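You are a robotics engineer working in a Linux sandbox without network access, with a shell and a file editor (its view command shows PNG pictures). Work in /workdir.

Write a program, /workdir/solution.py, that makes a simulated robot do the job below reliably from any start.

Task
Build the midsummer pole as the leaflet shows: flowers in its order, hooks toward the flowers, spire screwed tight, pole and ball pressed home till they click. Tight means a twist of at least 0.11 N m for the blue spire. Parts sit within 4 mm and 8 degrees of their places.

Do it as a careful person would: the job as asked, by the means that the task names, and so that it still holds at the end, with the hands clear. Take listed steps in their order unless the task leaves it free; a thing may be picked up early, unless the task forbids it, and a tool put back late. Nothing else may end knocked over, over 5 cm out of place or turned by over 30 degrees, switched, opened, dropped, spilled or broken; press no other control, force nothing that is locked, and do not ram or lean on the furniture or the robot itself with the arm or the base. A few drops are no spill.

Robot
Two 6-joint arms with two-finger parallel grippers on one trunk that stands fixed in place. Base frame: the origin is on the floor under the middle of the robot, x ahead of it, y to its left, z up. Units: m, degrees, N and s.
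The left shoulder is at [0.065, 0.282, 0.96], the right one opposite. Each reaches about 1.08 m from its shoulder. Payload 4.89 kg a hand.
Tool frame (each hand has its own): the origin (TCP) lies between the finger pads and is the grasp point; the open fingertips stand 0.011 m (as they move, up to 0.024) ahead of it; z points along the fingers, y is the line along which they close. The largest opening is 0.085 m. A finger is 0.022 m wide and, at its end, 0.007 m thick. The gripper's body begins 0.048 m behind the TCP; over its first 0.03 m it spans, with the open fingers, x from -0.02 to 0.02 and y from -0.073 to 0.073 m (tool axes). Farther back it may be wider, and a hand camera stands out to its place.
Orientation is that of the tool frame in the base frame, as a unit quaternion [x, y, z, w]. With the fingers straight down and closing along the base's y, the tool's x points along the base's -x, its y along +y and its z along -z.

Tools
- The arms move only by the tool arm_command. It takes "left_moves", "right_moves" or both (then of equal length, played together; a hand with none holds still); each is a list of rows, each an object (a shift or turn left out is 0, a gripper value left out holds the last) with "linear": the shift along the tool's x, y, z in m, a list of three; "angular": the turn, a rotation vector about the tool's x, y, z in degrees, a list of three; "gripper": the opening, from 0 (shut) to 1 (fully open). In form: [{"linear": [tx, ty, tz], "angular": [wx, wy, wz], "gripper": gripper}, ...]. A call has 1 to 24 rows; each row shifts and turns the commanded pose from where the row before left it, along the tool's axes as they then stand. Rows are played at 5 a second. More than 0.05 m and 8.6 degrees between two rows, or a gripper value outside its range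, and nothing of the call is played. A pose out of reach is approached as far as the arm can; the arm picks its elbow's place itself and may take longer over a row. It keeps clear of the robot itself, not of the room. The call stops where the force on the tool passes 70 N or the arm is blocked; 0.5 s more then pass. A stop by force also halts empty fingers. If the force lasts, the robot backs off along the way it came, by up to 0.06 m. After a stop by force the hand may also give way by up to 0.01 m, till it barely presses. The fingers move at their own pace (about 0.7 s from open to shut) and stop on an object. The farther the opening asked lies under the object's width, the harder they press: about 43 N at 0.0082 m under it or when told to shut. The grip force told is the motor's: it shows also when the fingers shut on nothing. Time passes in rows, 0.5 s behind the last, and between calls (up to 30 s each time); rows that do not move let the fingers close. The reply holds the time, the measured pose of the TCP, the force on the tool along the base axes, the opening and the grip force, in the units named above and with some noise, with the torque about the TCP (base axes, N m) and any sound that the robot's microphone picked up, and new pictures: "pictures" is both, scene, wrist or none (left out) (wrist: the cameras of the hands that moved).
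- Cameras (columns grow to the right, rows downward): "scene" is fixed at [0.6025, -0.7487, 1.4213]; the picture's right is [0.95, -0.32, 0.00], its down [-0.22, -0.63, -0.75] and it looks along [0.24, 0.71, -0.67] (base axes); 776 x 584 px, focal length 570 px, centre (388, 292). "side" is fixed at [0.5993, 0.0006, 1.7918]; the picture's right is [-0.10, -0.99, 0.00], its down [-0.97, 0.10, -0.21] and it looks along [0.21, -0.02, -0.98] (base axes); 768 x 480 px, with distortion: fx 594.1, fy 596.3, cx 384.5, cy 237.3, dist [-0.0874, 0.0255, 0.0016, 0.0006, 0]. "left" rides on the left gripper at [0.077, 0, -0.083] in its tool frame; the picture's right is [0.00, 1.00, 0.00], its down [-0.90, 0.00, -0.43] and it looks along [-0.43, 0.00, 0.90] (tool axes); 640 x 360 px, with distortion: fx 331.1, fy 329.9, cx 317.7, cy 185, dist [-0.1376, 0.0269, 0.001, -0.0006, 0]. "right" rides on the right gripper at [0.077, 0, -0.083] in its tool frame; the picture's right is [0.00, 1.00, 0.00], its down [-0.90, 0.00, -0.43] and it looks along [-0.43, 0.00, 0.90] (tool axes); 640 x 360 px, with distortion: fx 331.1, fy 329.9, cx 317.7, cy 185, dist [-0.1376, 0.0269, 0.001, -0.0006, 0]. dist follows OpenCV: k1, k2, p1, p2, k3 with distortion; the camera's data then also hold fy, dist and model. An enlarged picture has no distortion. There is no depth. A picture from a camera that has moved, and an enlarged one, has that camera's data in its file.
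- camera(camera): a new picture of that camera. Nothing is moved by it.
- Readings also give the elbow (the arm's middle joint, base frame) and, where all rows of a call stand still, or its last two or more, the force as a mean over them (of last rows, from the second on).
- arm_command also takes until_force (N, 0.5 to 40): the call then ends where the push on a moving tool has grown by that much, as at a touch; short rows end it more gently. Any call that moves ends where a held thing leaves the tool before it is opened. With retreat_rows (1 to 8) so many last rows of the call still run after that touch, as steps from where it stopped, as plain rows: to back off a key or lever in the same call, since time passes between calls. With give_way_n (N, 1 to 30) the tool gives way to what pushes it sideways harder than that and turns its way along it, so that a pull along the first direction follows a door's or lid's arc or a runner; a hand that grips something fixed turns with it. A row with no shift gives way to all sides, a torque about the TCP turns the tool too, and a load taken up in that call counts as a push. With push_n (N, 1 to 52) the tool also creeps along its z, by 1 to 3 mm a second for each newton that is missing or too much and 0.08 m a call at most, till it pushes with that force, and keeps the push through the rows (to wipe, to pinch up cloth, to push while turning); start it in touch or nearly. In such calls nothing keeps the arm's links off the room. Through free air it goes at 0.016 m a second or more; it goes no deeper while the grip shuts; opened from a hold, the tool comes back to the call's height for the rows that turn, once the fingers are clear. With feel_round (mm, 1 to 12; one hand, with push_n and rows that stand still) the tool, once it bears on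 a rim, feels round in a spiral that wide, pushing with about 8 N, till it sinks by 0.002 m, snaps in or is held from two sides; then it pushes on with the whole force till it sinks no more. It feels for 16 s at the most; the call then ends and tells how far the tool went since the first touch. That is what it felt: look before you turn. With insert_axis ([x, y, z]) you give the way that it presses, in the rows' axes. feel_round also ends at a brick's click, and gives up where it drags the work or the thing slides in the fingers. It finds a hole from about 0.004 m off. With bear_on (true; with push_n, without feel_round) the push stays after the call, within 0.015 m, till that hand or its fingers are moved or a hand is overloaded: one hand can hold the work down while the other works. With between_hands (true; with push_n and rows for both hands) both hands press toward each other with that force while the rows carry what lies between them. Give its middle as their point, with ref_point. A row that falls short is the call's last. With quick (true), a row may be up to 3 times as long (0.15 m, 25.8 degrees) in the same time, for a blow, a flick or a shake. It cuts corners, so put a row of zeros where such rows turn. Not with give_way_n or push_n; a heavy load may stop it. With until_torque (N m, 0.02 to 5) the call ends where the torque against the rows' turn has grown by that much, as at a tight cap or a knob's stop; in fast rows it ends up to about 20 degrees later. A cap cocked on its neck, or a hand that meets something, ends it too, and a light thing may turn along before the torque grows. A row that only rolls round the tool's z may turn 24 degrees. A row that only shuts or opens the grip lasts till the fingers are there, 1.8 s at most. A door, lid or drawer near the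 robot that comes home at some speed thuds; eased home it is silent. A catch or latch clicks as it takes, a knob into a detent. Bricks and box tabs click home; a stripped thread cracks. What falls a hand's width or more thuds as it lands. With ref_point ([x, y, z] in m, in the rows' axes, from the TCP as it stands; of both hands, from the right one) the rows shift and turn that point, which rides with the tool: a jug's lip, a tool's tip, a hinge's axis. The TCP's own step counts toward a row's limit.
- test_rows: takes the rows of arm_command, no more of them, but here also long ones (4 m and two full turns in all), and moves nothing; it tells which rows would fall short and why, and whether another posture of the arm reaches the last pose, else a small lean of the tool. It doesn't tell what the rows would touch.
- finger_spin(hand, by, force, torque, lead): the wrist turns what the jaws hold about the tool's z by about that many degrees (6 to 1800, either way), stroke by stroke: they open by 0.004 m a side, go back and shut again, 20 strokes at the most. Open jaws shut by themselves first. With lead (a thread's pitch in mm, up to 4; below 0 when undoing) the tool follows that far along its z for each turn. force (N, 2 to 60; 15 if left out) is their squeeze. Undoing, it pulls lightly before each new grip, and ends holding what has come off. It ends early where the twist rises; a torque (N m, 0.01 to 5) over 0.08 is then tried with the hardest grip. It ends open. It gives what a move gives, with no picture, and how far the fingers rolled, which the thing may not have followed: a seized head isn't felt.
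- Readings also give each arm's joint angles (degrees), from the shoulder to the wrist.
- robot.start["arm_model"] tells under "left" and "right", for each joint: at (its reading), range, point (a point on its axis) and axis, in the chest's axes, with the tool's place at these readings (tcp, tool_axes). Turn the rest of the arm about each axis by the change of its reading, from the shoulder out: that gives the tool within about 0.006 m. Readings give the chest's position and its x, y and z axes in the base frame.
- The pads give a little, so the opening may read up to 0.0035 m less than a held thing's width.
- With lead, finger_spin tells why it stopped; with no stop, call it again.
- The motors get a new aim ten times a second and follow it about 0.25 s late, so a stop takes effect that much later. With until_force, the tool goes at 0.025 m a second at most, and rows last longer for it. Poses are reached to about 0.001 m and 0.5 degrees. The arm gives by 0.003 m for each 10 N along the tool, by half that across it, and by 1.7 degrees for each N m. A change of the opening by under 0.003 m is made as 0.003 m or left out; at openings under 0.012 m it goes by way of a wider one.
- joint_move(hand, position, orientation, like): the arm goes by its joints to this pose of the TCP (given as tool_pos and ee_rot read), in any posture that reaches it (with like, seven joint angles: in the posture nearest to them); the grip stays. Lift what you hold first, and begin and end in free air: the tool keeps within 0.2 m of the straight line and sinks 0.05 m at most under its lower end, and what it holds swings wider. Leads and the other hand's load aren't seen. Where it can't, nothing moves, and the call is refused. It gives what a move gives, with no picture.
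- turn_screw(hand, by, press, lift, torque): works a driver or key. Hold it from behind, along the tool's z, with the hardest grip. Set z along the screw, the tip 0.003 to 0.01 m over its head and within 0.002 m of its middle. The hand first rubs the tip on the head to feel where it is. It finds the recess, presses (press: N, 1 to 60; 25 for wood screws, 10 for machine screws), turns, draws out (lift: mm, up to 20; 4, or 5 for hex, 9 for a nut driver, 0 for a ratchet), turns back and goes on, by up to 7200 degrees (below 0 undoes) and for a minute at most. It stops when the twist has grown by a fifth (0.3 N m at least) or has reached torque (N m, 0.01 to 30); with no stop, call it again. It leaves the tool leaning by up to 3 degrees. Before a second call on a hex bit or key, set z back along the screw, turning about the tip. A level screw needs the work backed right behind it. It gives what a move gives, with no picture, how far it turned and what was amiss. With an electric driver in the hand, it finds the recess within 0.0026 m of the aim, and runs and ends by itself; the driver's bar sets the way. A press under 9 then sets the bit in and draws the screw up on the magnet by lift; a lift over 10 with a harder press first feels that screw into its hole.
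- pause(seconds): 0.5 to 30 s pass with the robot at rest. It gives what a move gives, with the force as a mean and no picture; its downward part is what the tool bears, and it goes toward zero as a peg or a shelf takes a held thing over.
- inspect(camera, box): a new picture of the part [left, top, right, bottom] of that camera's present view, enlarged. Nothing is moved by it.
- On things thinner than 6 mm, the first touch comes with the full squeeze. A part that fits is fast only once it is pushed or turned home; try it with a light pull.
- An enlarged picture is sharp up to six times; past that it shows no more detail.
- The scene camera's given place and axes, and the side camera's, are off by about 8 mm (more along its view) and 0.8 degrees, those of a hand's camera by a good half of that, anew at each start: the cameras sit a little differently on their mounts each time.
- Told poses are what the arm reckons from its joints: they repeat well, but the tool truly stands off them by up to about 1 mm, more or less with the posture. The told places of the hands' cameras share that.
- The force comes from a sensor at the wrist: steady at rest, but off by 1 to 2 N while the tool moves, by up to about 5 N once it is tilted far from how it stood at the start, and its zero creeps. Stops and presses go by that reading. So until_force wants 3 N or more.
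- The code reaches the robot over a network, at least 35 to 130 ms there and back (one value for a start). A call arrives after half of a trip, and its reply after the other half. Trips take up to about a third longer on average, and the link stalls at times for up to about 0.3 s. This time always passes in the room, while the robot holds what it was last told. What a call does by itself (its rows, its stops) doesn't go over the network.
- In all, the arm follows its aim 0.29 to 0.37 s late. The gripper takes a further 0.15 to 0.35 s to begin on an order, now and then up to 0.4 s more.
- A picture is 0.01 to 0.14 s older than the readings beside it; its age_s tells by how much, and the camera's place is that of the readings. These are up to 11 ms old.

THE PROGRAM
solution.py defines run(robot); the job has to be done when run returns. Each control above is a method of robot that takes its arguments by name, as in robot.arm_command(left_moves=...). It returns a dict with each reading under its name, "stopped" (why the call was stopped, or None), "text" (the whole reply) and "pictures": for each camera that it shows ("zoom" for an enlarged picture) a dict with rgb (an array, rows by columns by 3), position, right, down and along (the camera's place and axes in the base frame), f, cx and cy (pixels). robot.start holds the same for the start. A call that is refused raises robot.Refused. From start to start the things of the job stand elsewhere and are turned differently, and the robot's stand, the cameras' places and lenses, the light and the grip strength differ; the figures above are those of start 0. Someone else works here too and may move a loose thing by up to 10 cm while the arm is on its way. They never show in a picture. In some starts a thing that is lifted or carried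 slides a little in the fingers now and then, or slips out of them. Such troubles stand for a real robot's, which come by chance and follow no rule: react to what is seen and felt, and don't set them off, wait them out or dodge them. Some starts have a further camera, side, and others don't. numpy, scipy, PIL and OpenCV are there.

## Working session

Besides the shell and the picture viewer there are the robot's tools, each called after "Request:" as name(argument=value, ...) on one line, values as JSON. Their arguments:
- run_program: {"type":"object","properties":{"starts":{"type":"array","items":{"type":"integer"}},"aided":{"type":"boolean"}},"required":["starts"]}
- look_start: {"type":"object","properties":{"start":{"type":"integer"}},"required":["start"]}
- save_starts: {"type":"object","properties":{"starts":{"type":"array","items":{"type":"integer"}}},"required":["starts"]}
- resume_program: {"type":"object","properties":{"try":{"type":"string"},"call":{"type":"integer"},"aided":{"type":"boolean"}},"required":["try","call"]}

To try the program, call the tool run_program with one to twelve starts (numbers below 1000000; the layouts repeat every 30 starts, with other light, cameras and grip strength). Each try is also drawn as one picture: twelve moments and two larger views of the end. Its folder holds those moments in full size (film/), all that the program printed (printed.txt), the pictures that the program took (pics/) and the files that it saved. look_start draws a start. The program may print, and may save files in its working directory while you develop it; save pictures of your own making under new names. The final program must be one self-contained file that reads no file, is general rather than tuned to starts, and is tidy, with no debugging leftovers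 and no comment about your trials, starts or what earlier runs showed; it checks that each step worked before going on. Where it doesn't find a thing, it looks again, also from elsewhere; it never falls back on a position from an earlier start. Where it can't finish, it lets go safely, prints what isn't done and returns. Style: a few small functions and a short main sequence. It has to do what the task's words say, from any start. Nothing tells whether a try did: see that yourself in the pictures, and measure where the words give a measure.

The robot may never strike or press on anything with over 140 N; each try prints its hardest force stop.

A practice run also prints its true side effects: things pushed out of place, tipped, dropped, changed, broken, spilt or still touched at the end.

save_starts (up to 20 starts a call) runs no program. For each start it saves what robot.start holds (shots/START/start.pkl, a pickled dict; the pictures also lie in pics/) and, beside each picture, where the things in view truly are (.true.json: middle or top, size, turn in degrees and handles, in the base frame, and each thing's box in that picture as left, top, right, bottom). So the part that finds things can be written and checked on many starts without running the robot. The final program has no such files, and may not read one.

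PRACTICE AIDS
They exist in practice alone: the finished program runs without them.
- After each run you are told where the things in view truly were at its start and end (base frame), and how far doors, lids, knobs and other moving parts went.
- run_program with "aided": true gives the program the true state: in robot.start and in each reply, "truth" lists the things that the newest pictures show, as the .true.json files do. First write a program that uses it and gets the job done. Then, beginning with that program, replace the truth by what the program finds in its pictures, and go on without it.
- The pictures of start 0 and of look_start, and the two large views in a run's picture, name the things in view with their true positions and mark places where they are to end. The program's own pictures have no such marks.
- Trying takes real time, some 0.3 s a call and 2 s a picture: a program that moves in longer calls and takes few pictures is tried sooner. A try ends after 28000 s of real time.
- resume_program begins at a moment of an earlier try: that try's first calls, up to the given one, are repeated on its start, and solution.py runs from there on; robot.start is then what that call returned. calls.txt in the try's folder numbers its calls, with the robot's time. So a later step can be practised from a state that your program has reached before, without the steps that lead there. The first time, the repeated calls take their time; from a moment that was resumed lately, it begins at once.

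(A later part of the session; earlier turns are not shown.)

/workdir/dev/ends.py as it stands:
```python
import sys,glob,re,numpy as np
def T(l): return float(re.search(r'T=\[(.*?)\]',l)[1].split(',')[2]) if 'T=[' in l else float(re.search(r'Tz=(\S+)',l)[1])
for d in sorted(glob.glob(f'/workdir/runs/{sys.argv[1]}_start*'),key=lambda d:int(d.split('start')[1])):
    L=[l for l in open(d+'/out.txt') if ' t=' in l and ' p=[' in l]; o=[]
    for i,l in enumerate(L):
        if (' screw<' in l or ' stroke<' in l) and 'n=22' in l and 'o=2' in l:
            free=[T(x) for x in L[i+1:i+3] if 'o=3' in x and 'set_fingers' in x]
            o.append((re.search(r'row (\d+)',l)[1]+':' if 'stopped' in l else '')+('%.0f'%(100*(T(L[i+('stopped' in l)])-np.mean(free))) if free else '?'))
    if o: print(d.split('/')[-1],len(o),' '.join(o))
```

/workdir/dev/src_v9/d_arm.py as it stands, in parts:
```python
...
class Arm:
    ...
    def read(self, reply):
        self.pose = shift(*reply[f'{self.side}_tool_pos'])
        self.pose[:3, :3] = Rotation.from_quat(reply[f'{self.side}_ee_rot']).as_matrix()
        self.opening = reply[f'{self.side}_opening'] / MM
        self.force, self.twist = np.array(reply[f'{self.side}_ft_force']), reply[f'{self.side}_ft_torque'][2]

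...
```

View /workdir/dev/m1.png

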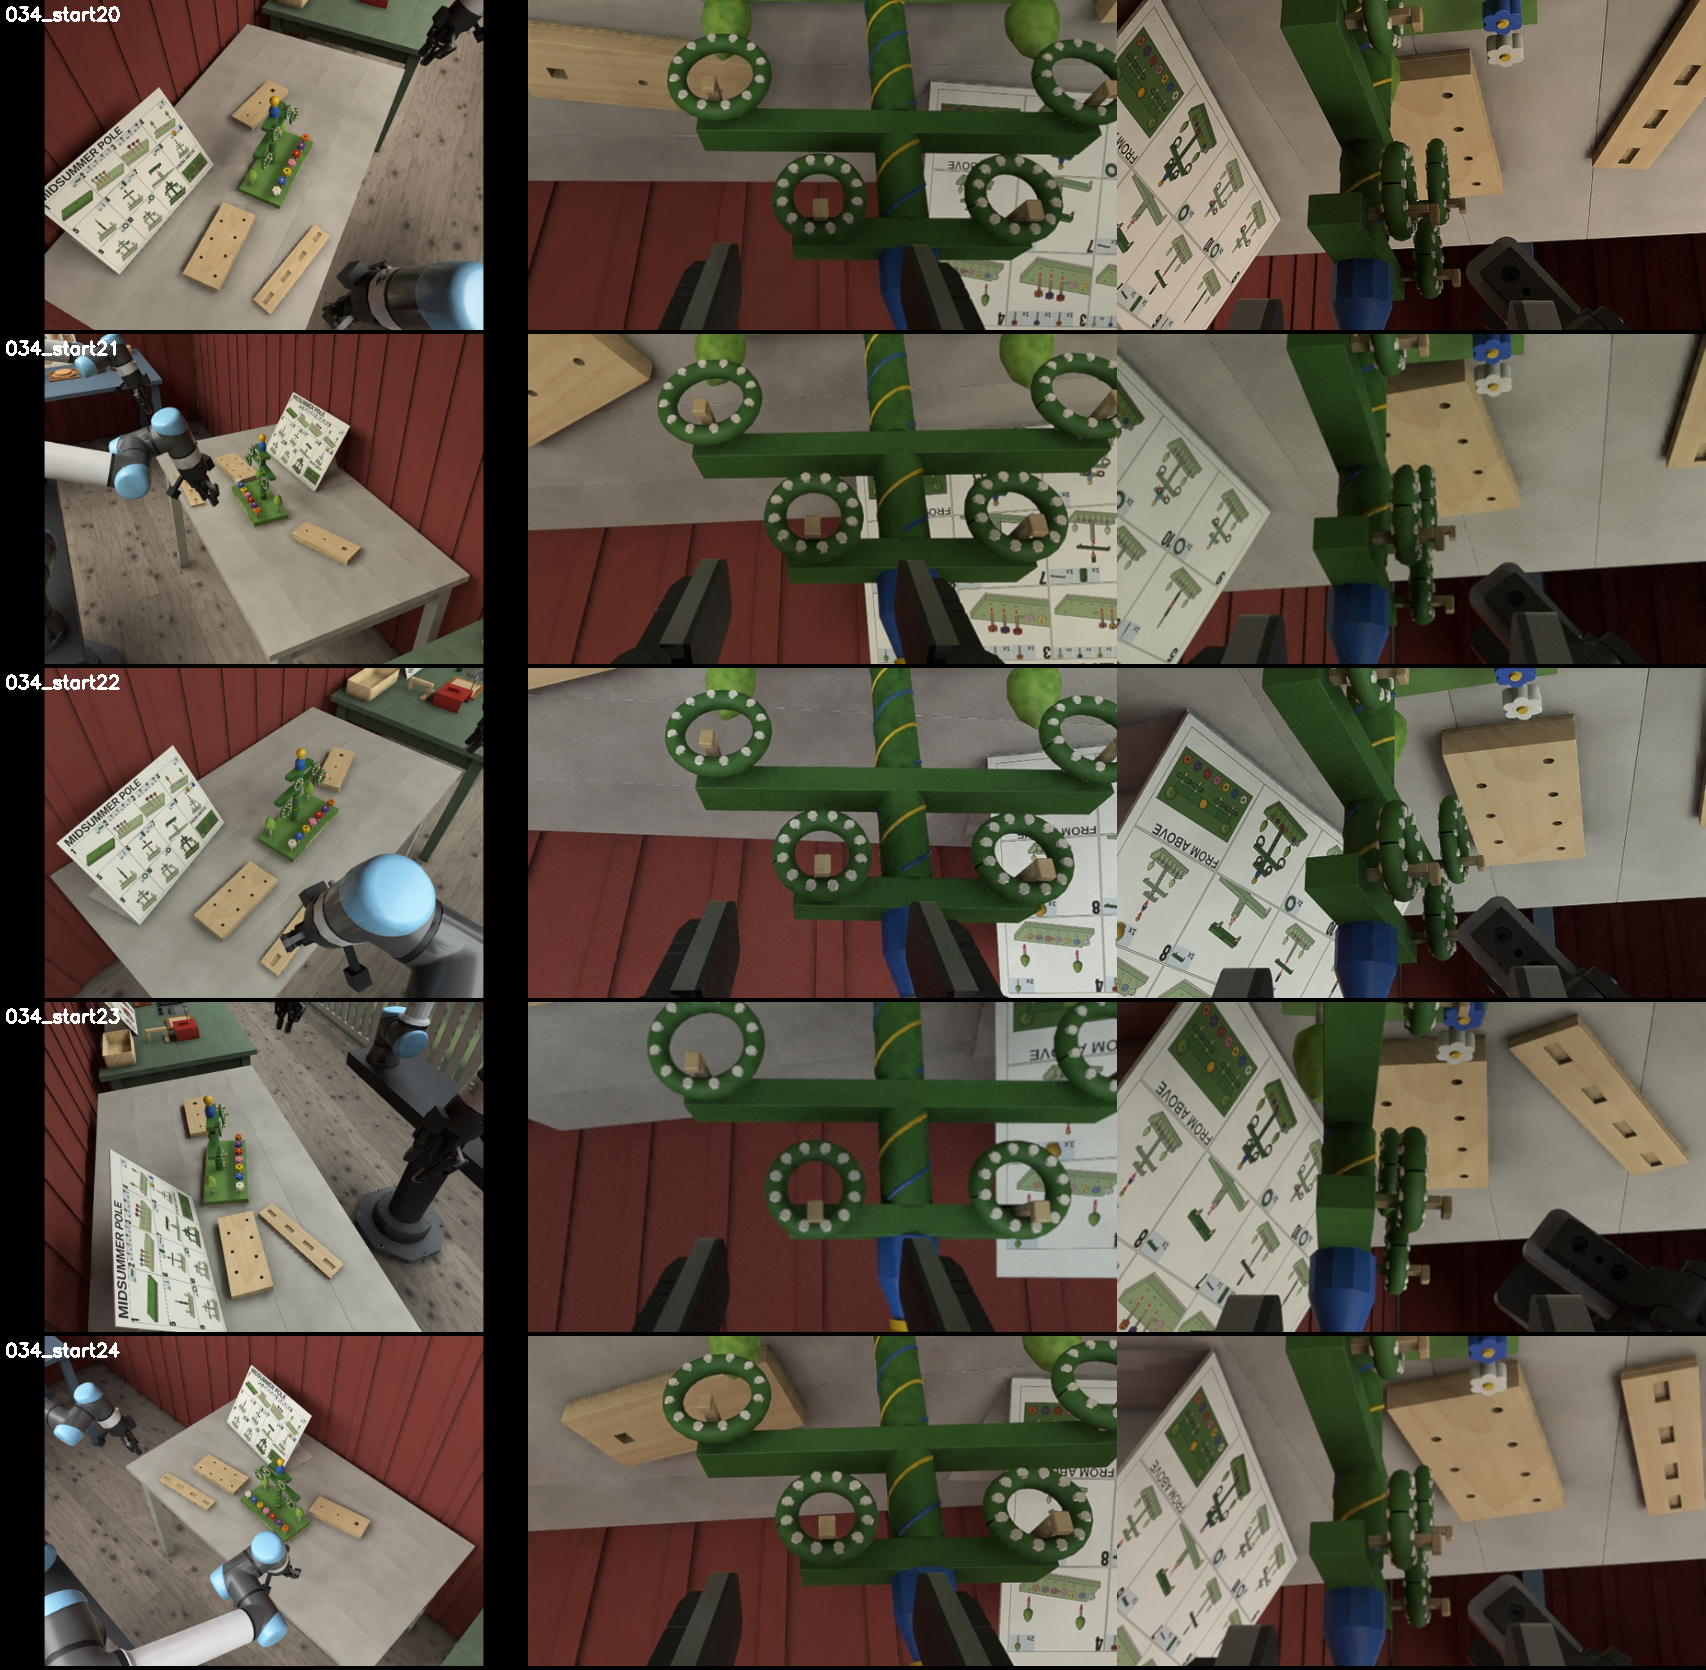

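```bash
cd /workdir; awk '{print $1,$2,$4}' runs/034_start21/calls.txt | sed -n 270,385p | awk '{printf "%s:%.1f%s ", $1, $2-p, ($3=="inspect"?"i":""); p=$2}'
```

```text
270:547.0 271:1.3 272:3.9 273:1.4 274:5.1 275:1.3 276:3.9 277:1.4 278:6.3 279:1.3 280:4.0 281:1.5 282:5.1 283:1.3 284:4.0 285:1.5 286:5.1 287:1.3 288:4.0 289:1.3 290:5.1 291:1.4 292:3.9 293:1.3 294:5.1 295:2.3 296:4.0 297:1.3 298:1.3 299:5.2 300:1.3 301:3.9 302:1.3 303:5.2 304:1.3 305:3.9 306:1.3 307:5.2 308:2.2 309:3.9 310:1.4 311:1.5 312:5.1 313:1.4 314:3.9 315:1.5 316:5.3 317:2.3 318:3.9 319:1.4 320:1.5 321:5.1 322:1.3 323:4.0 324:1.3 325:5.1 326:1.4 327:3.9 328:1.5 329:5.2 330:2.1 331:4.0 332:1.3 333:6.4 334:1.3 335:4.0 336:1.3 337:1.3 338:1.8 339:1.1 340:1.3 341:1.5 342:1.4 343:1.5 344:1.2 345:1.3 346:0.9 347:1.5 348:2.8 349:0.1i 350:4.9 351:0.0i 352:2.4 353:3.4 354:1.3 355:1.5 356:3.2 357:4.8 358:3.6 359:0.0i 360:0.1i 361:1.8 362:3.4 363:3.9 364:1.3 365:1.3 366:4.4 367:0.1i 368:1.7 369:3.4 370:2.2 371:1.5 372:4.0 373:2.2 374:0.0i 375:0.1i 376:2.7 377:3.8 378:2.0 379:1.3 380:0.0i 381:0.1i 382:3.9 383:0.1i 384:1.6 385:3.4 
```

```bash
cd /workdir; cat dev/z_dev.py; ls runs | tail -40; python dev/ends.py 031; python dev/ends.py 032
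```

```text
# ======== development wrapper (not part of the final program)
import pickle as _pk, sys as _sys, time as _time, traceback as _tb
np.set_printoptions(precision=1, suppress=True, linewidth=220)
_OUT = open('out.txt', 'w'); _REC = []; _ST = dict(n=OPTS.get('call', 0), t=0, part='survey', quiet=0)
def _P(*a): print(*a, file=_OUT, flush=True)
def _yaw(P): return np.degrees(np.arctan2(-P[0, 1], P[1, 1]))
def _d(A, B):
    D = as_six(inv(A) @ B); return f'{(B-A)[:3,3]*1000} {np.degrees(A[:3,:3]@D[3:])}'
def _desc(P): z = P[:3, 2]; return '%.0f/%.0f%s' % (heading(z), np.degrees(np.arccos(np.clip(-z[2], -1, 1))), '^' * int(P[2, 0] > 0))
def _who():
    f = _sys._getframe(2); o = []
    while f and len(o) < 2:
        if f.f_code.co_name not in ('follow', 'move', 'call', '<listcomp>', '<genexpr>', 'wrapped'): o.append(f.f_code.co_name)
        f = f.f_back
    return '<'.join(o)
class _Proxy:
    def __init__(s, r): s.r = r; s.start = r.start; s.Refused = r.Refused
    def __getattr__(s, name):
        def call(**k):
            r = getattr(s.r, name)(**k); _ST['n'] += 1
            if name == 'inspect': _ST['pic'] = r['pictures']['zoom']
            elif 'time' in r:
                h = _ST['h'] = 'left' if 'left_moves' in k else 'right' if 'right_moves' in k else _ST['h']; _ST['t'] = r['time']
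                ex = [l.split('; the commanded')[0][:150] for l in r['text'].split('\n') if not l.startswith(('time', 'left_', 'right_', 'chest')) and 'joints allow' not in l]
                _P(f"  {_ST['n']} t={r['time']} {h[0]} {_who()} n={len(k.get(h+'_moves',()))} p={np.array(r[h+'_tool_pos'])*1000} F={np.array(r[h+'_ft_force'])} T={r[h+'_ft_torque']} o={r[h+'_opening']*1000:.1f}", *ex)
            return r
        return call
_View = View
class View(_View):
    def __init__(s, picture, *a):
        super().__init__(picture, *a); s.n = _ST['n']; s.canvas = picture['rgb'].copy(); s.k = 0; s.name = f"v{s.n:03d}_{_ST['part'].replace(' ','')}.jpg"
        s.meta = dict(n=s.n, pic={k: v for k, v in picture.items() if k != 'rgb'}, grey=s.grey, distance=s.pixel * s.f)
        cv2.imwrite(s.name, s.canvas[::-1, ::-1, ::-1])
def _draw(shape, pose, v, col):
    for c, p, n in outline(shape, pose, v):
        for u in v.project(p, pose): cv2.circle(v.canvas, tuple(np.int32(u * 16).tolist()), 6, col, -1, cv2.LINE_AA, 4)
    cv2.imwrite(v.name, v.canvas[::-1, ::-1, ::-1], [1, 92])
_fit, _search, _rest, _measure, _plan, _install, _cal, _stock, _find, _pick = fit, search, fit_resting, measure, plan, install, calibrate, Bench.take_stock, Bench.find, fetch
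_refit = refit
def refit(shape, guess, views, *a, **k):
    m = _refit(shape, guess, views, *a, **k); _ST['last'] = views
    if k:
        _P(f"    reg {[v.n for v in views]} {_d(guess,m.pose)} {m.share:.2f} {np.array(m.matched)} drift {np.array([norm(d[:3,3]) for d in m.drifts])*1000}")
        for v, d in zip(views, m.drifts): _draw(shape, d @ m.pose, v, (0, 255, 255))
    return m
_best = best_of
def best_of(m): _ST['best'] = r = _best(m); return r
def _quiet(f, *a, **k):
    _ST['quiet'] += 1
    try: return f(*a, **k)
    finally: _ST['quiet'] -= 1
def _note(what, views, **k): _REC.append(dict(what=what, part=_ST['part'], views=[dict(v.meta, pose=v.pose) for v in views], **k))
def search(kind, views, rests=(), possible=lambda pose: True):
    t = _time.time(); r = _quiet(_search, kind, views, rests, possible); _ST.setdefault('r', {})[kind] = r
    if len(rests):
        top = sorted(r, key=lambda m: -m.share)[:5]; _note('search', views, poses=[(m.pose, m.share) for m in r])
        _P(f"  search {[v.n for v in views]} cpu {_time.time()-t:.0f}", *[f"{kind.middle(m.pose)*1000} up{m.pose[2,2]:.2f} {m.share:.2f}|" for m in top])
        for v in views:
            if top: _draw(kind.shape, top[0].pose, v, (255, 255, 0))
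    return r
def fit_resting(kind, guess, views):
    m = _quiet(_rest, kind, guess, views)
    if not _ST['quiet']:
        _P(f"    rest {[v.n for v in views]} {_d(guess,m.pose)} {m.share:.2f} {np.array(m.matched)}"); _note('rest', views, guess=guess, pose=m.pose)
        for v in views: _draw(kind.shape, m.pose, v, (255, 0, 255))
    return m
def _take(s, views):
    _stock(s, views); parts = s.racks + [p for p in s.parts if not p.placed]; _note('stock', views, name=[p.name for p in parts], pose=[p.found for p in parts])
    for part in parts:
        ok = part.found is not None
        _P(f"  stock {part.name}", *((part.found[:3, 3] * 1000, '%.0f' % _yaw(part.found)) if ok else ('NO',)), sorted([int(x.share * 100) for x in _ST['r'][part.kind]])[::-1][:4])
        if ok:
            for v in views: _draw(part.kind.shape, part.found, v, (255, 0, 255))
Bench.take_stock = _take
def _fnd(s, part):
    _P('  find', part.name); _find(s, part); _P('  found', part.name, part.kind.middle(part.found) * 1000, 'axis', part.found[:3, 2].round(2).tolist())
Bench.find = _fnd
def fetch(bench, part):
    arm = _pick(bench, part); drops = OPTS.get('drop', {}); drops = drops.get(_KEY, {})
    for name in list(drops):
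        if name in part.name:
            share = drops.pop(name); lean = 0
            if isinstance(share, list): share, lean = share
            if name == 'white' and isinstance(share, tuple):
                bench.foot.found = shift(*share[:2]) @ bench.foot.pose @ turn('z', share[2]); _P('  INJECTED foot error'); continue
            target = part.seat @ shift(-part.kind.waits[0] * MM, 0, (part.kind.depth + part.kind.waits[1]) * MM) @ arm.hold
            poses = route(arm.pose, target, bench.clear_way(arm, target, arm.opening), 28)
            arm.follow(poses[:max(int(len(poses) * share), 1)])
            if lean: arm.follow([arm.pose @ turn('y', a) for a in np.linspace(0, lean, 13)[1:]])
            _P('  INJECTED DROP at', arm.pose[:3, 3] * 1000); arm.set_fingers(arm.grip.width + 12); arm.set_fingers(0)
    return arm
import os as _os
_KEY = int(_os.getcwd().rsplit('start', 1)[1]) if 'start' in _os.getcwd() else -1
def calibrate(foot, vv):
    for k, v in enumerate(vv): _note('cal', v, arm=k, guess=foot)
    m, P = _cal(foot, vv); _P('  calibrate', *[as_six(x) * 1000 for x in m], P[:3, 3] * 1000, _yaw(P))
    for v in sum(vv, []): _draw(FOOT.shape, P, v, (0, 255, 255))
    return m, P
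_view = Arm.view
def _v(s, *a):
    v = _view(s, *a); _ST.setdefault('views', []).append(dict(v.meta, pose=v.pose)); return v
Arm.view = _v
def measure(bench, arm, part):
    _ST['views'] = []; rec = dict(what='measure', part=part.name, guess=arm.pose @ inv(arm.hold) if arm.part else part.seat, parent=part.parent.pose, seat=part.seat, tool=arm.pose, views=_ST['views']); _REC.append(rec)
    try: rec['pose'] = r = _measure(bench, arm, part)
    finally: _ST['views'] = []
    _P('   measure vs seat', _d(part.seat, r), '| vs guess', _d(rec['guess'] if arm.part else part.seat, r), 'held' if arm.part else 'free', '%.2f' % _ST['best'].share, np.array(_ST['best'].matched))
    for v in _ST['last']: _draw(part.kind.shape, r, v, (255, 0, 255))
    return r
def plan(bench, part):
    t = _time.time(); r = _plan(bench, part); to = part.seat if r.stopover is None else r.stopover
    _P(f"   plan {r.arm.side} c{r.cost:.0f} w{r.grip.width}/{r.grip.opening} {_desc(part.pose@r.take)} > {_desc(to@r.hold)}", '' if r.stopover is None else f'stopover {to[:3,3]*1000} up{to[2,2]:.1f} yaw {_yaw(to):.0f}', f"cpu {_time.time()-t:.1f}")
    return r
def _save(bench):
    _pk.dump(_REC, open('rec.pkl', 'wb'))
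    _pk.dump(dict(racks=[r.found for r in bench.racks], parts={p.name: (p.found, p.placed, p.slack) for p in [bench.foot] + bench.parts}, arms=[(a.mount, a.grey) for a in bench.arms]), open(f"state{_ST['n']:03d}.pkl", 'wb'))
def install(bench, part):
    _ST['part'] = part.name; _ST['bench'] = bench
    if part.placed or _ST.get('over') or any(k in part.name for k in OPTS.get('skip', ())): return
    _save(bench); _P(f"== {part.name} after call {_ST['n']} t={_ST['t']}")
    try: _install(bench, part)
    except Mishap as e:
        _P('!! MISHAP', e)
        _r = bench.arms[0].robot.r.camera(camera='scene')['pictures']['scene']['rgb']; _ST['n'] += 1; cv2.imwrite(f"v{_ST['n']:03d}_scene.jpeg", _r[..., ::-1])
        if not OPTS.get('go_on') or part.kind in (POLE, LONG_BAR, SLEEVE, SHORT_BAR, SPIRE): raise
        for arm in bench.arms:
            if arm.part: let_go(arm)
        part.placed = True
    _ST['over'] = part.name == OPTS.get('stop')
_Mishap = Mishap.__init__
def _mi(s, *a): _Mishap(s, *a); _P('! mishap:', *a)
Mishap.__init__ = _mi
if 'state' in OPTS:
    def _load(s):
        S = _pk.load(open(OPTS['state'], 'rb'))
        for r, x in zip(s.racks, S['racks']): r.found = x
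        for p in [s.foot] + s.parts: p.found, p.placed, p.slack = S['parts'][p.name]; p.slack = np.zeros(6) + p.slack * (np.size(p.slack) > 1)
        for a, x in zip(s.arms, S['arms']): a.mount, a.grey = x
    Bench.survey = _load
_run = run
def run(robot):
    t = _time.time()
    if 'state' in OPTS:
        S0 = _pk.load(open(OPTS['state'].rsplit('/', 1)[0] + '/start.pkl', 'rb')); cur = dict(robot.start)
        init = Arm.__init__
        def _init(s, r, side):
            r.start = S0; init(s, r, side); s.read(cur)
        Arm.__init__ = _init
    else: S0 = {k: v for k, v in robot.start.items() if k != 'truth'}
    _pk.dump(S0, open('start.pkl', 'wb'))
    try: _run(_Proxy(robot))
    except Exception: _P(_tb.format_exc()); print(_tb.format_exc()[-400:])
    _pk.dump(_REC, open('rec.pkl', 'wb'))
    if 'bench' in _ST: _save(_ST['bench'])
    _P(f"END t={_ST['t']} real={_time.time()-t:.0f}")
029_start31
029_start33
029_start37
029_start39
029_start41
029_start44
029_start47
029_start49
030_start32
030_start34
030_start35
030_start36
030_start37
030_start38
030_start40
030_start47
031_start32
031_start34
031_start35
031_start38
031_start42
031_start43
031_start45
031_start46
032_start30
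032_start33
032_start34
032_start39
032_start41
032_start44
032_start48
032_start49
033_start60
033_start67
033_start71
034_start20
034_start21
034_start22
034_start23
034_start24
031_start32 17 2 3 1 -2 2 4 5 3 -1 4 -1 -4 -4 -5 2 13:18 3:26
031_start35 17 5 -1 2 1 0 2 -3 3 -1 1 1 -1 -1 -1 2 14:23 3:14
031_start38 17 4 21:4 3 0 0 -3 7 1 3 15 7 0 0 1 2 11:24 3:15
031_start42 17 2 6 -1 3 -1 1 2 9 4 -1 1 0 3 0 4 20:25 9:27
031_start43 17 0 5 -2 1 0 14 -1 4 -1 0 2 10 1 1 6 13:24 4:23
031_start45 18 4 4 1 0 1 3 -2 0 -1 1 2 0 -1 2 7 11:9 8:17 8:16
031_start46 17 5 3 0 4 4 2 2 0 4 4 1 1 4 3 3 19:18 3:25
032_start30 17 -4 3 0 3 -1 0 1 2 -2 5 -1 -2 2 0 -1 12:19 7:25
032_start33 17 1 1 5 -1 4 4 1 4 1 2 1 1 3 4 4 16:24 3:26
032_start34 17 2 -2 2 -2 6 21:0 2 22:-3 21:-3 19:3 19:1 20:0 -4 18:2 22:3 16:15 9:14
032_start39 17 1 3 4 3 2 2 1 4 3 3 4 0 2 -1 6 14:22 3:19
032_start41 18 2 1 0 5 0 6 0 -2 -2 2 -1 1 0 4 0 15 3:24 3:19
032_start48 18 0 1 -5 0 7 -1 4 -1 1 4 -1 3 2 1 0 21 3:21 3:34
```

```bash
cd /workdir; python - <<'EOF'
import cv2
im=cv2.imread('runs/034_start21/film.png'); print(im.shape)
cv2.imwrite('dev/m1.png',cv2.resize(im[600:],None,fx=1.5,fy=1.5,interpolation=cv2.INTER_CUBIC))
EOF
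ls start0 start0/pics; python -c "
import json,glob
for f in glob.glob('/workdir/shots/0/pics/*scene*.true.json'): print(open(f).read()[:2500])"
```

```text
(1000, 1280, 3)
start0:
pics

start0/pics:
000_left.json
000_left.png
000_right.json
000_right.png
000_scene.json
000_scene.png
000_side.json
000_side.png
{"time_s": 0.0, "things": [{"name": "pole foot", "centre": [0.899, -0.052, 0.752], "size": [0.27, 0.136, 0.024], "yaw": -86.0, "tilt": 0, "foot_top_z": [0.74, 0.764], "box": [351, 237, 487, 361]}, {"name": "long crossbar", "centre": [0.721, -0.335, 0.747], "size": [0.208, 0.052, 0.014], "yaw": -91.0, "tilt": 0, "foot_top_z": [0.74, 0.754], "box": [329, 389, 408, 528]}, {"name": "large wreath", "centre": [0.704, 0.333, 0.771], "size": [0.05, 0.01, 0.05], "yaw": -87.0, "tilt": 0, "foot_top_z": [0.746, 0.796], "box": [260, 179, 269, 203]}, {"name": "large wreath", "centre": [0.708, 0.261, 0.771], "size": [0.05, 0.01, 0.05], "yaw": -87.0, "tilt": 0, "foot_top_z": [0.746, 0.796], "box": [267, 196, 278, 221]}, {"name": "short crossbar", "centre": [0.827, -0.269, 0.747], "size": [0.108, 0.052, 0.014], "yaw": -92.0, "tilt": 0, "foot_top_z": [0.74, 0.754], "box": [394, 364, 450, 429]}, {"name": "small wreath", "centre": [0.711, 0.189, 0.766], "size": [0.041, 0.01, 0.041], "yaw": -87.0, "tilt": 0, "foot_top_z": [0.746, 0.787], "box": [276, 219, 286, 240]}, {"name": "small wreath", "centre": [0.715, 0.117, 0.766], "size": [0.041, 0.01, 0.041], "yaw": -87.0, "tilt": 0, "foot_top_z": [0.746, 0.787], "box": [285, 239, 296, 261]}, {"name": "pole sleeve", "centre": [0.826, -0.376, 0.763], "size": [0.024, 0.024, 0.046], "yaw": -108.0, "tilt": 0, "foot_top_z": [0.74, 0.786], "box": [439, 434, 460, 470]}, {"name": "white flower", "centre": [0.82, 0.182, 0.775], "size": [0.026, 0.026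, 0.058], "yaw": -100.0, "tilt": 0, "foot_top_z": [0.746, 0.804], "box": [329, 203, 341, 224]}, {"name": "blue flower", "centre": [0.892, 0.257, 0.775], "size": [0.026, 0.026, 0.058], "yaw": -100.0, "tilt": 0, "foot_top_z": [0.746, 0.804], "box": [353, 178, 365, 194]}, {"name": "yellow flower", "centre": [0.849, 0.353, 0.775], "size": [0.026, 0.026, 0.058], "yaw": -100.0, "tilt": 0, "foot_top_z": [0.746, 0.804], "box": [322, 160, 334, 175]}, {"name": "pink flower", "centre": [0.882, 0.2, 0.775], "size": [0.026, 0.026, 0.058], "yaw": -100.0, "tilt": 0, "foot_top_z": [0.746, 0.804], "box": [356, 193, 369, 214]}, {"name": "red flower", "centre": [0.83, 0.239, 0.775], "size": [0.026, 0.026, 0.058], "yaw": -100.0, "tilt": 0, "foot_top_z": [0.746, 0.804], "box": [326, 188, 339, 204]}, {"name": "purple flower", "centre": [0.84, 0.296, 0.775], "size": [0.026, 0.026, 0.058], "yaw": -100.0, "tilt": 0, "foot_top_z": [0.746, 0.804], "box": [324, 173, 336, 189]}, {"name": "orange flower", "centre": [0.902, 0.3
```

View /workdir/dev/m1.png

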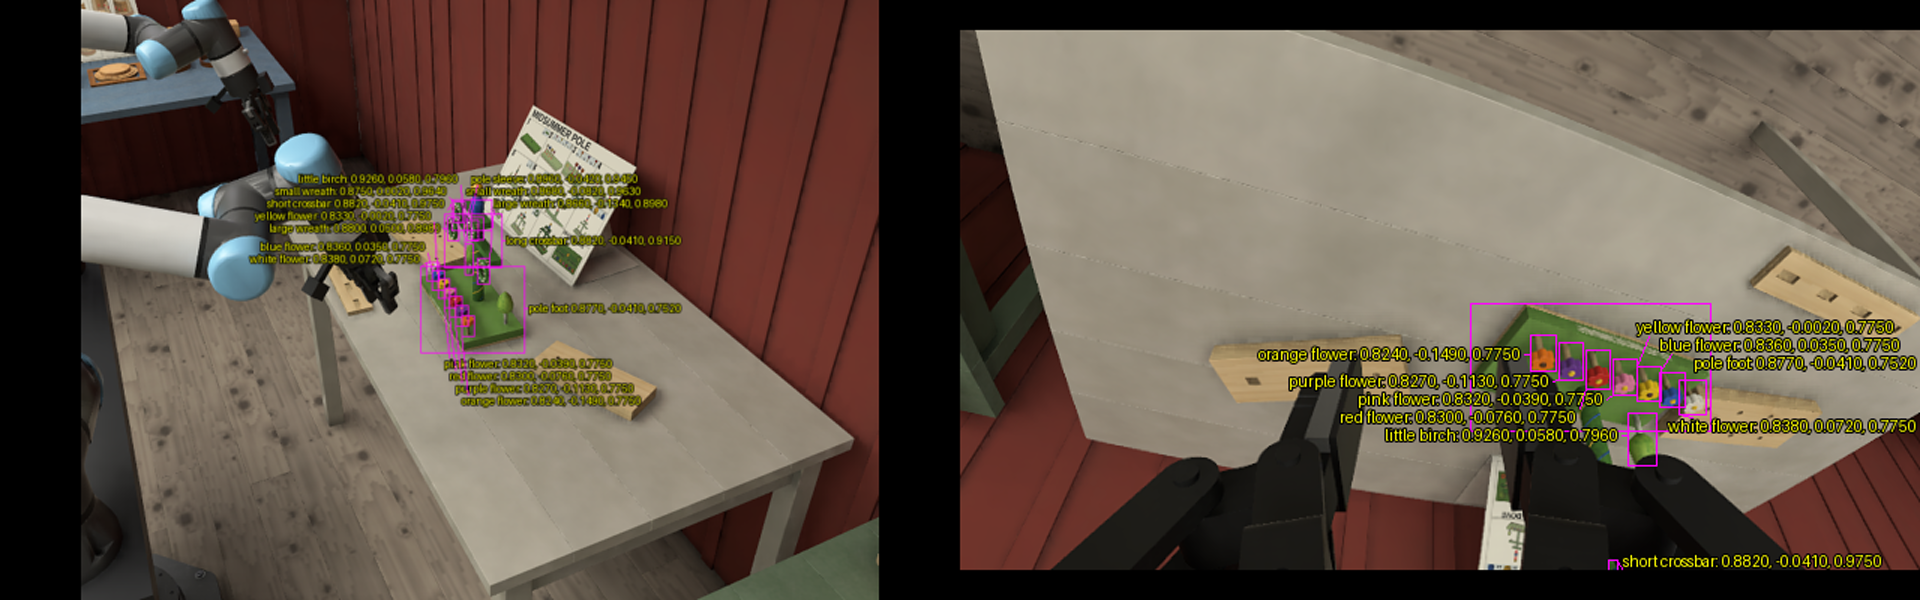

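Request:
run_program(starts=[25,26,27,28,29])

```text
start 25: the program ran to its end; ended at 1094 s after 481 calls; force stops 0; side effects: none; picture: runs/035_start25/film.png
truly, at the start (base frame, m): pole foot middle [0.837, -0.067, 0.752], turned -92.0 degrees; long crossbar middle [0.681, -0.347, 0.747], turned -85.0 degrees; large wreath middle [0.743, 0.381, 0.771], turned -81.0 degrees; large wreath middle [0.755, 0.31, 0.771], turned -81.0 degrees; short crossbar middle [0.868, -0.316, 0.747], turned -96.0 degrees; small wreath middle [0.767, 0.239, 0.766], turned -81.0 degrees; small wreath middle [0.778, 0.168, 0.766], turned -81.0 degrees; pole sleeve middle [0.773, -0.383, 0.763], turned -64.0 degrees; white flower middle [0.856, 0.176, 0.775], turned -107.0 degrees; blue flower middle [0.937, 0.242, 0.775], turned -107.0 degrees; yellow flower middle [0.907, 0.342, 0.775], turned -107.0 degrees; pink flower middle [0.92, 0.186, 0.775], turned -107.0 degrees; red flower middle [0.873, 0.231, 0.775], turned -107.0 degrees; purple flower middle [0.89, 0.287, 0.775], turned -107.0 degrees; orange flower middle [0.954, 0.297, 0.775], turned -107.0 degrees; little birch middle [0.981, -0.227, 0.796], turned -73.0 degrees
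truly, at the end (base frame, m): pole foot middle [0.847, -0.068, 0.752], turned -96.0 degrees; long crossbar middle [0.852, -0.069, 0.915], turned -97.0 degrees; large wreath middle [0.853, 0.023, 0.899], turned -97.0 degrees; large wreath middle [0.832, -0.159, 0.898], turned -96.0 degrees; short crossbar middle [0.851, -0.068, 0.975], turned -97.0 degrees; small wreath middle [0.836, -0.108, 0.963], turned -98.0 degrees; small wreath middle [0.847, -0.025, 0.963], turned -98.0 degrees; pole sleeve middle [0.867, -0.071, 0.945], turned -42.0 degrees; white flower middle [0.812, 0.047, 0.775], turned -96.0 degrees; blue flower middle [0.809, 0.011, 0.775], turned 144.0 degrees; yellow flower middle [0.805, -0.026, 0.775], turned 143.0 degrees; pink flower middle [0.801, -0.064, 0.775], turned -157.0 degrees; red flower middle [0.798, -0.1, 0.775], turned -156.0 degrees; purple flower middle [0.794, -0.137, 0.775], turned 143.0 degrees; orange flower middle [0.789, -0.173, 0.775], turned 143.0 degrees; little birch middle [0.876, -0.176, 0.796], turned -63.0 degrees

start 26: the program ran to its end; ended at 932 s after 432 calls; force stops 0; side effects: none; picture: runs/035_start26/film.png
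truly, at the start (base frame, m): pole foot middle [0.839, -0.054, 0.752], turned -92.0 degrees; long crossbar middle [0.721, -0.36, 0.747], turned -97.0 degrees; large wreath middle [0.684, 0.377, 0.771], turned -80.0 degrees; large wreath middle [0.696, 0.306, 0.771], turned -80.0 degrees; short crossbar middle [0.831, -0.272, 0.747], turned -82.0 degrees; small wreath middle [0.709, 0.235, 0.766], turned -80.0 degrees; small wreath middle [0.721, 0.164, 0.766], turned -80.0 degrees; pole sleeve middle [0.803, -0.387, 0.763], turned -107.0 degrees; white flower middle [0.844, 0.15, 0.775], turned -87.0 degrees; blue flower middle [0.897, 0.24, 0.775], turned -87.0 degrees; yellow flower middle [0.835, 0.324, 0.775], turned -87.0 degrees; pink flower middle [0.9, 0.182, 0.775], turned -87.0 degrees; red flower middle [0.841, 0.208, 0.775], turned -87.0 degrees; purple flower middle [0.838, 0.266, 0.775], turned -87.0 degrees; orange flower middle [0.894, 0.298, 0.775], turned -87.0 degrees; little birch middle [0.952, -0.276, 0.796], turned -81.0 degrees
truly, at the end (base frame, m): pole foot middle [0.845, -0.056, 0.752], turned -96.0 degrees; long crossbar middle [0.849, -0.057, 0.915], turned -97.0 degrees; large wreath middle [0.85, 0.036, 0.899], turned -97.0 degrees; large wreath middle [0.829, -0.146, 0.898], turned -97.0 degrees; short crossbar middle [0.849, -0.056, 0.975], turned -97.0 degrees; small wreath middle [0.833, -0.096, 0.964], turned -98.0 degrees; small wreath middle [0.844, -0.013, 0.963], turned -98.0 degrees; pole sleeve middle [0.863, -0.058, 0.945], turned -84.0 degrees; white flower middle [0.811, 0.059, 0.775], turned -95.0 degrees; blue flower middle [0.807, 0.022, 0.775], turned -158.0 degrees; yellow flower middle [0.803, -0.015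, 0.775], turned -157.0 degrees; pink flower middle [0.799, -0.051, 0.775], turned -155.0 degrees; red flower middle [0.796, -0.088, 0.775], turned -157.0 degrees; purple flower middle [0.792, -0.124, 0.775], turned -157.0 degrees; orange flower middle [0.788, -0.162, 0.775], turned -157.0 degrees; little birch middle [0.873, -0.164, 0.796], turned -72.0 degrees

start 27: the program ran to its end; ended at 988 s after 456 calls; force stops 0; side effects: none; picture: runs/035_start27/film.png
truly, at the start (base frame, m): pole foot middle [0.886, -0.053, 0.752], turned -104.0 degrees; long crossbar middle [0.693, -0.297, 0.747], turned -112.0 degrees; large wreath middle [0.688, 0.352, 0.771], turned -85.0 degrees; large wreath middle [0.694, 0.281, 0.771], turned -85.0 degrees; short crossbar middle [0.83, -0.285, 0.747], turned -104.0 degrees; small wreath middle [0.7, 0.209, 0.766], turned -85.0 degrees; small wreath middle [0.705, 0.137, 0.766], turned -85.0 degrees; pole sleeve middle [0.867, -0.431, 0.763], turned -90.0 degrees; white flower middle [0.86, 0.152, 0.775], turned -86.0 degrees; blue flower middle [0.912, 0.242, 0.775], turned -86.0 degrees; yellow flower middle [0.849, 0.325, 0.775], turned -86.0 degrees; pink flower middle [0.916, 0.184, 0.775], turned -86.0 degrees; red flower middle [0.856, 0.21, 0.775], turned -86.0 degrees; purple flower middle [0.853, 0.267, 0.775], turned -86.0 degrees; orange flower middle [0.909, 0.3, 0.775], turned -86.0 degrees; little birch middle [0.963, -0.269, 0.796], turned -93.0 degrees
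truly, at the end (base frame, m): pole foot middle [0.89, -0.056, 0.752], turned -109.0 degrees; long crossbar middle [0.895, -0.057, 0.915], turned -111.0 degrees; large wreath middle [0.918, 0.033, 0.899], turned -109.0 degrees; large wreath middle [0.854, -0.139, 0.898], turned -111.0 degrees; short crossbar middle [0.895, -0.057, 0.975], turned -109.0 degrees; small wreath middle [0.872, -0.094, 0.963], turned -110.0 degrees; small wreath middle [0.899, -0.014, 0.963], turned -108.0 degrees; pole sleeve middle [0.909, -0.062, 0.945], turned -56.0 degrees; white flower middle [0.883, 0.064, 0.775], turned -110.0 degrees; blue flower middle [0.871, 0.029, 0.775], turned -52.0 degrees; yellow flower middle [0.86, -0.006, 0.775], turned -169.0 degrees; pink flower middle [0.847, -0.041, 0.775], turned -169.0 degrees; red flower middle [0.835, -0.075, 0.775], turned -171.0 degrees; purple flower middle [0.823, -0.111, 0.775], turned -170.0 degrees; orange flower middle [0.811, -0.146, 0.775], turned -169.0 degrees; little birch middle [0.963, 0.03, 0.796], turned -82.0 degrees
Trouble: the yellow flower is not in its place.

start 28: the program ran to its end; ended at 1585 s after 581 calls; force stops 0; side effects: mp bar short on the floor; picture: runs/035_start28/film.png
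truly, at the start (base frame, m): pole foot middle [0.892, -0.05, 0.752], turned -69.0 degrees; long crossbar middle [0.713, -0.315, 0.747], turned -82.0 degrees; large wreath middle [0.745, 0.385, 0.771], turned -94.0 degrees; large wreath middle [0.74, 0.314, 0.771], turned -94.0 degrees; short crossbar middle [0.822, -0.274, 0.747], turned -92.0 degrees; small wreath middle [0.735, 0.242, 0.766], turned -94.0 degrees; small wreath middle [0.73, 0.17, 0.766], turned -94.0 degrees; pole sleeve middle [0.832, -0.448, 0.763], turned -112.0 degrees; white flower middle [0.854, 0.151, 0.775], turned -94.0 degrees; blue flower middle [0.917, 0.234, 0.775], turned -94.0 degrees; yellow flower middle [0.864, 0.324, 0.775], turned -94.0 degrees; pink flower middle [0.913, 0.176, 0.775], turned -94.0 degrees; red flower middle [0.857, 0.208, 0.775], turned -94.0 degrees; purple flower middle [0.861, 0.266, 0.775], turned -94.0 degrees; orange flower middle [0.921, 0.292, 0.775], turned -94.0 degrees; little birch middle [0.922, -0.266, 0.796], turned -87.0 degrees
truly, at the end (base frame, m): pole foot middle [0.892, -0.05, 0.752], turned -69.0 degrees; long crossbar middle [0.897, -0.048, 0.915], turned -69.0 degrees; large wreath middle [0.745, 0.385, 0.771], turned -94.0 degrees; large wreath middle [0.74, 0.314, 0.771], turned -94.0 degrees; short crossbar middle [0.305, -0.561, 0.007], turned 126.0 degrees; small wreath middle [0.735, 0.242, 0.766], turned -94.0 degrees; small wreath middle [0.73, 0.17, 0.766], turned -94.0 degrees; pole sleeve middle [0.91, -0.043, 0.945], turned -77.0 degrees; white flower middle [0.809, 0.037, 0.775], turned -130.0 degrees; blue flower middle [0.823, 0.002, 0.775], turned -135.0 degrees; yellow flower middle [0.836, -0.032, 0.775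], turned -133.0 degrees; pink flower middle [0.849, -0.066, 0.775], turned -131.0 degrees; red flower middle [0.862, -0.102, 0.775], turned -130.0 degrees; purple flower middle [0.875, -0.136, 0.775], turned -131.0 degrees; orange flower middle [0.888, -0.17, 0.775], turned -131.0 degrees; little birch middle [0.967, -0.134, 0.796], turned -81.0 degrees
Trouble: the fingers missed the short bar.
Trouble: the short bar is not seen.
Trouble: the short bar is not found.
Trouble: the short bar is not found.
Trouble: the short bar is not found.
Stopped: the short bar could not be mounted. Not done: short bar, spire, ball, large left wreath, large right wreath, small left wreath, small right wreath

start 29: the program ran to its end; ended at 992 s after 439 calls; force stops 1, the hardest at 90 N; side effects: mp ball is still touched; picture: runs/035_start29/film.png
truly, at the start (base frame, m): pole foot middle [0.864, -0.059, 0.752], turned -84.0 degrees; long crossbar middle [0.742, -0.341, 0.747], turned -97.0 degrees; large wreath middle [0.672, 0.352, 0.771], turned -78.0 degrees; large wreath middle [0.686, 0.281, 0.771], turned -78.0 degrees; short crossbar middle [0.829, -0.277, 0.747], turned -84.0 degrees; small wreath middle [0.701, 0.211, 0.766], turned -78.0 degrees; small wreath middle [0.716, 0.14, 0.766], turned -78.0 degrees; pole sleeve middle [0.849, -0.371, 0.763], turned -90.0 degrees; white flower middle [0.818, 0.206, 0.775], turned -104.0 degrees; blue flower middle [0.895, 0.277, 0.775], turned -104.0 degrees; yellow flower middle [0.859, 0.375, 0.775], turned -104.0 degrees; pink flower middle [0.881, 0.22, 0.775], turned -104.0 degrees; red flower middle [0.832, 0.262, 0.775], turned -104.0 degrees; purple flower middle [0.846, 0.319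, 0.775], turned -104.0 degrees; orange flower middle [0.909, 0.333, 0.775], turned -104.0 degrees; little birch middle [0.966, -0.259, 0.796], turned -97.0 degrees
truly, at the end (base frame, m): pole foot middle [0.898, -0.054, 0.752], turned -82.0 degrees; long crossbar middle [0.903, -0.053, 0.915], turned -83.0 degrees; large wreath middle [0.672, 0.352, 0.771], turned -78.0 degrees; large wreath middle [0.686, 0.281, 0.771], turned -78.0 degrees; short crossbar middle [0.903, -0.054, 0.975], turned -82.0 degrees; small wreath middle [0.701, 0.211, 0.766], turned -78.0 degrees; small wreath middle [0.716, 0.14, 0.766], turned -78.0 degrees; pole sleeve middle [0.917, -0.051, 0.945], turned -68.0 degrees; white flower middle [0.839, 0.05, 0.775], turned -138.0 degrees; blue flower middle [0.843, 0.014, 0.775], turned -140.0 degrees; yellow flower middle [0.846, -0.024, 0.775], turned 153.0 degrees; pink flower middle [0.852, -0.06, 0.775], turned -139.0 degrees; red flower middle [0.857, -0.097, 0.775], turned -141.0 degrees; purple flower middle [0.863, -0.134, 0.775], turned -138.0 degrees; orange flower middle [0.867, -0.172, 0.775], turned 154.0 degrees; little birch middle [0.928, 0.053, 0.796], turned -72.0 degrees
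Trouble: the right arm was stopped on its way.
Trouble: the ball did not click.
Trouble: the ball did not click.
Trouble: the ball did not click.
Trouble: the spire is not where it was.
Trouble: the ball did not click.
Stopped: the ball could not be mounted. Not done: ball, large left wreath, large right wreath, small left wreath, small right wreath
The right hand could not be taken clear: the right arm was stopped on its way.
```

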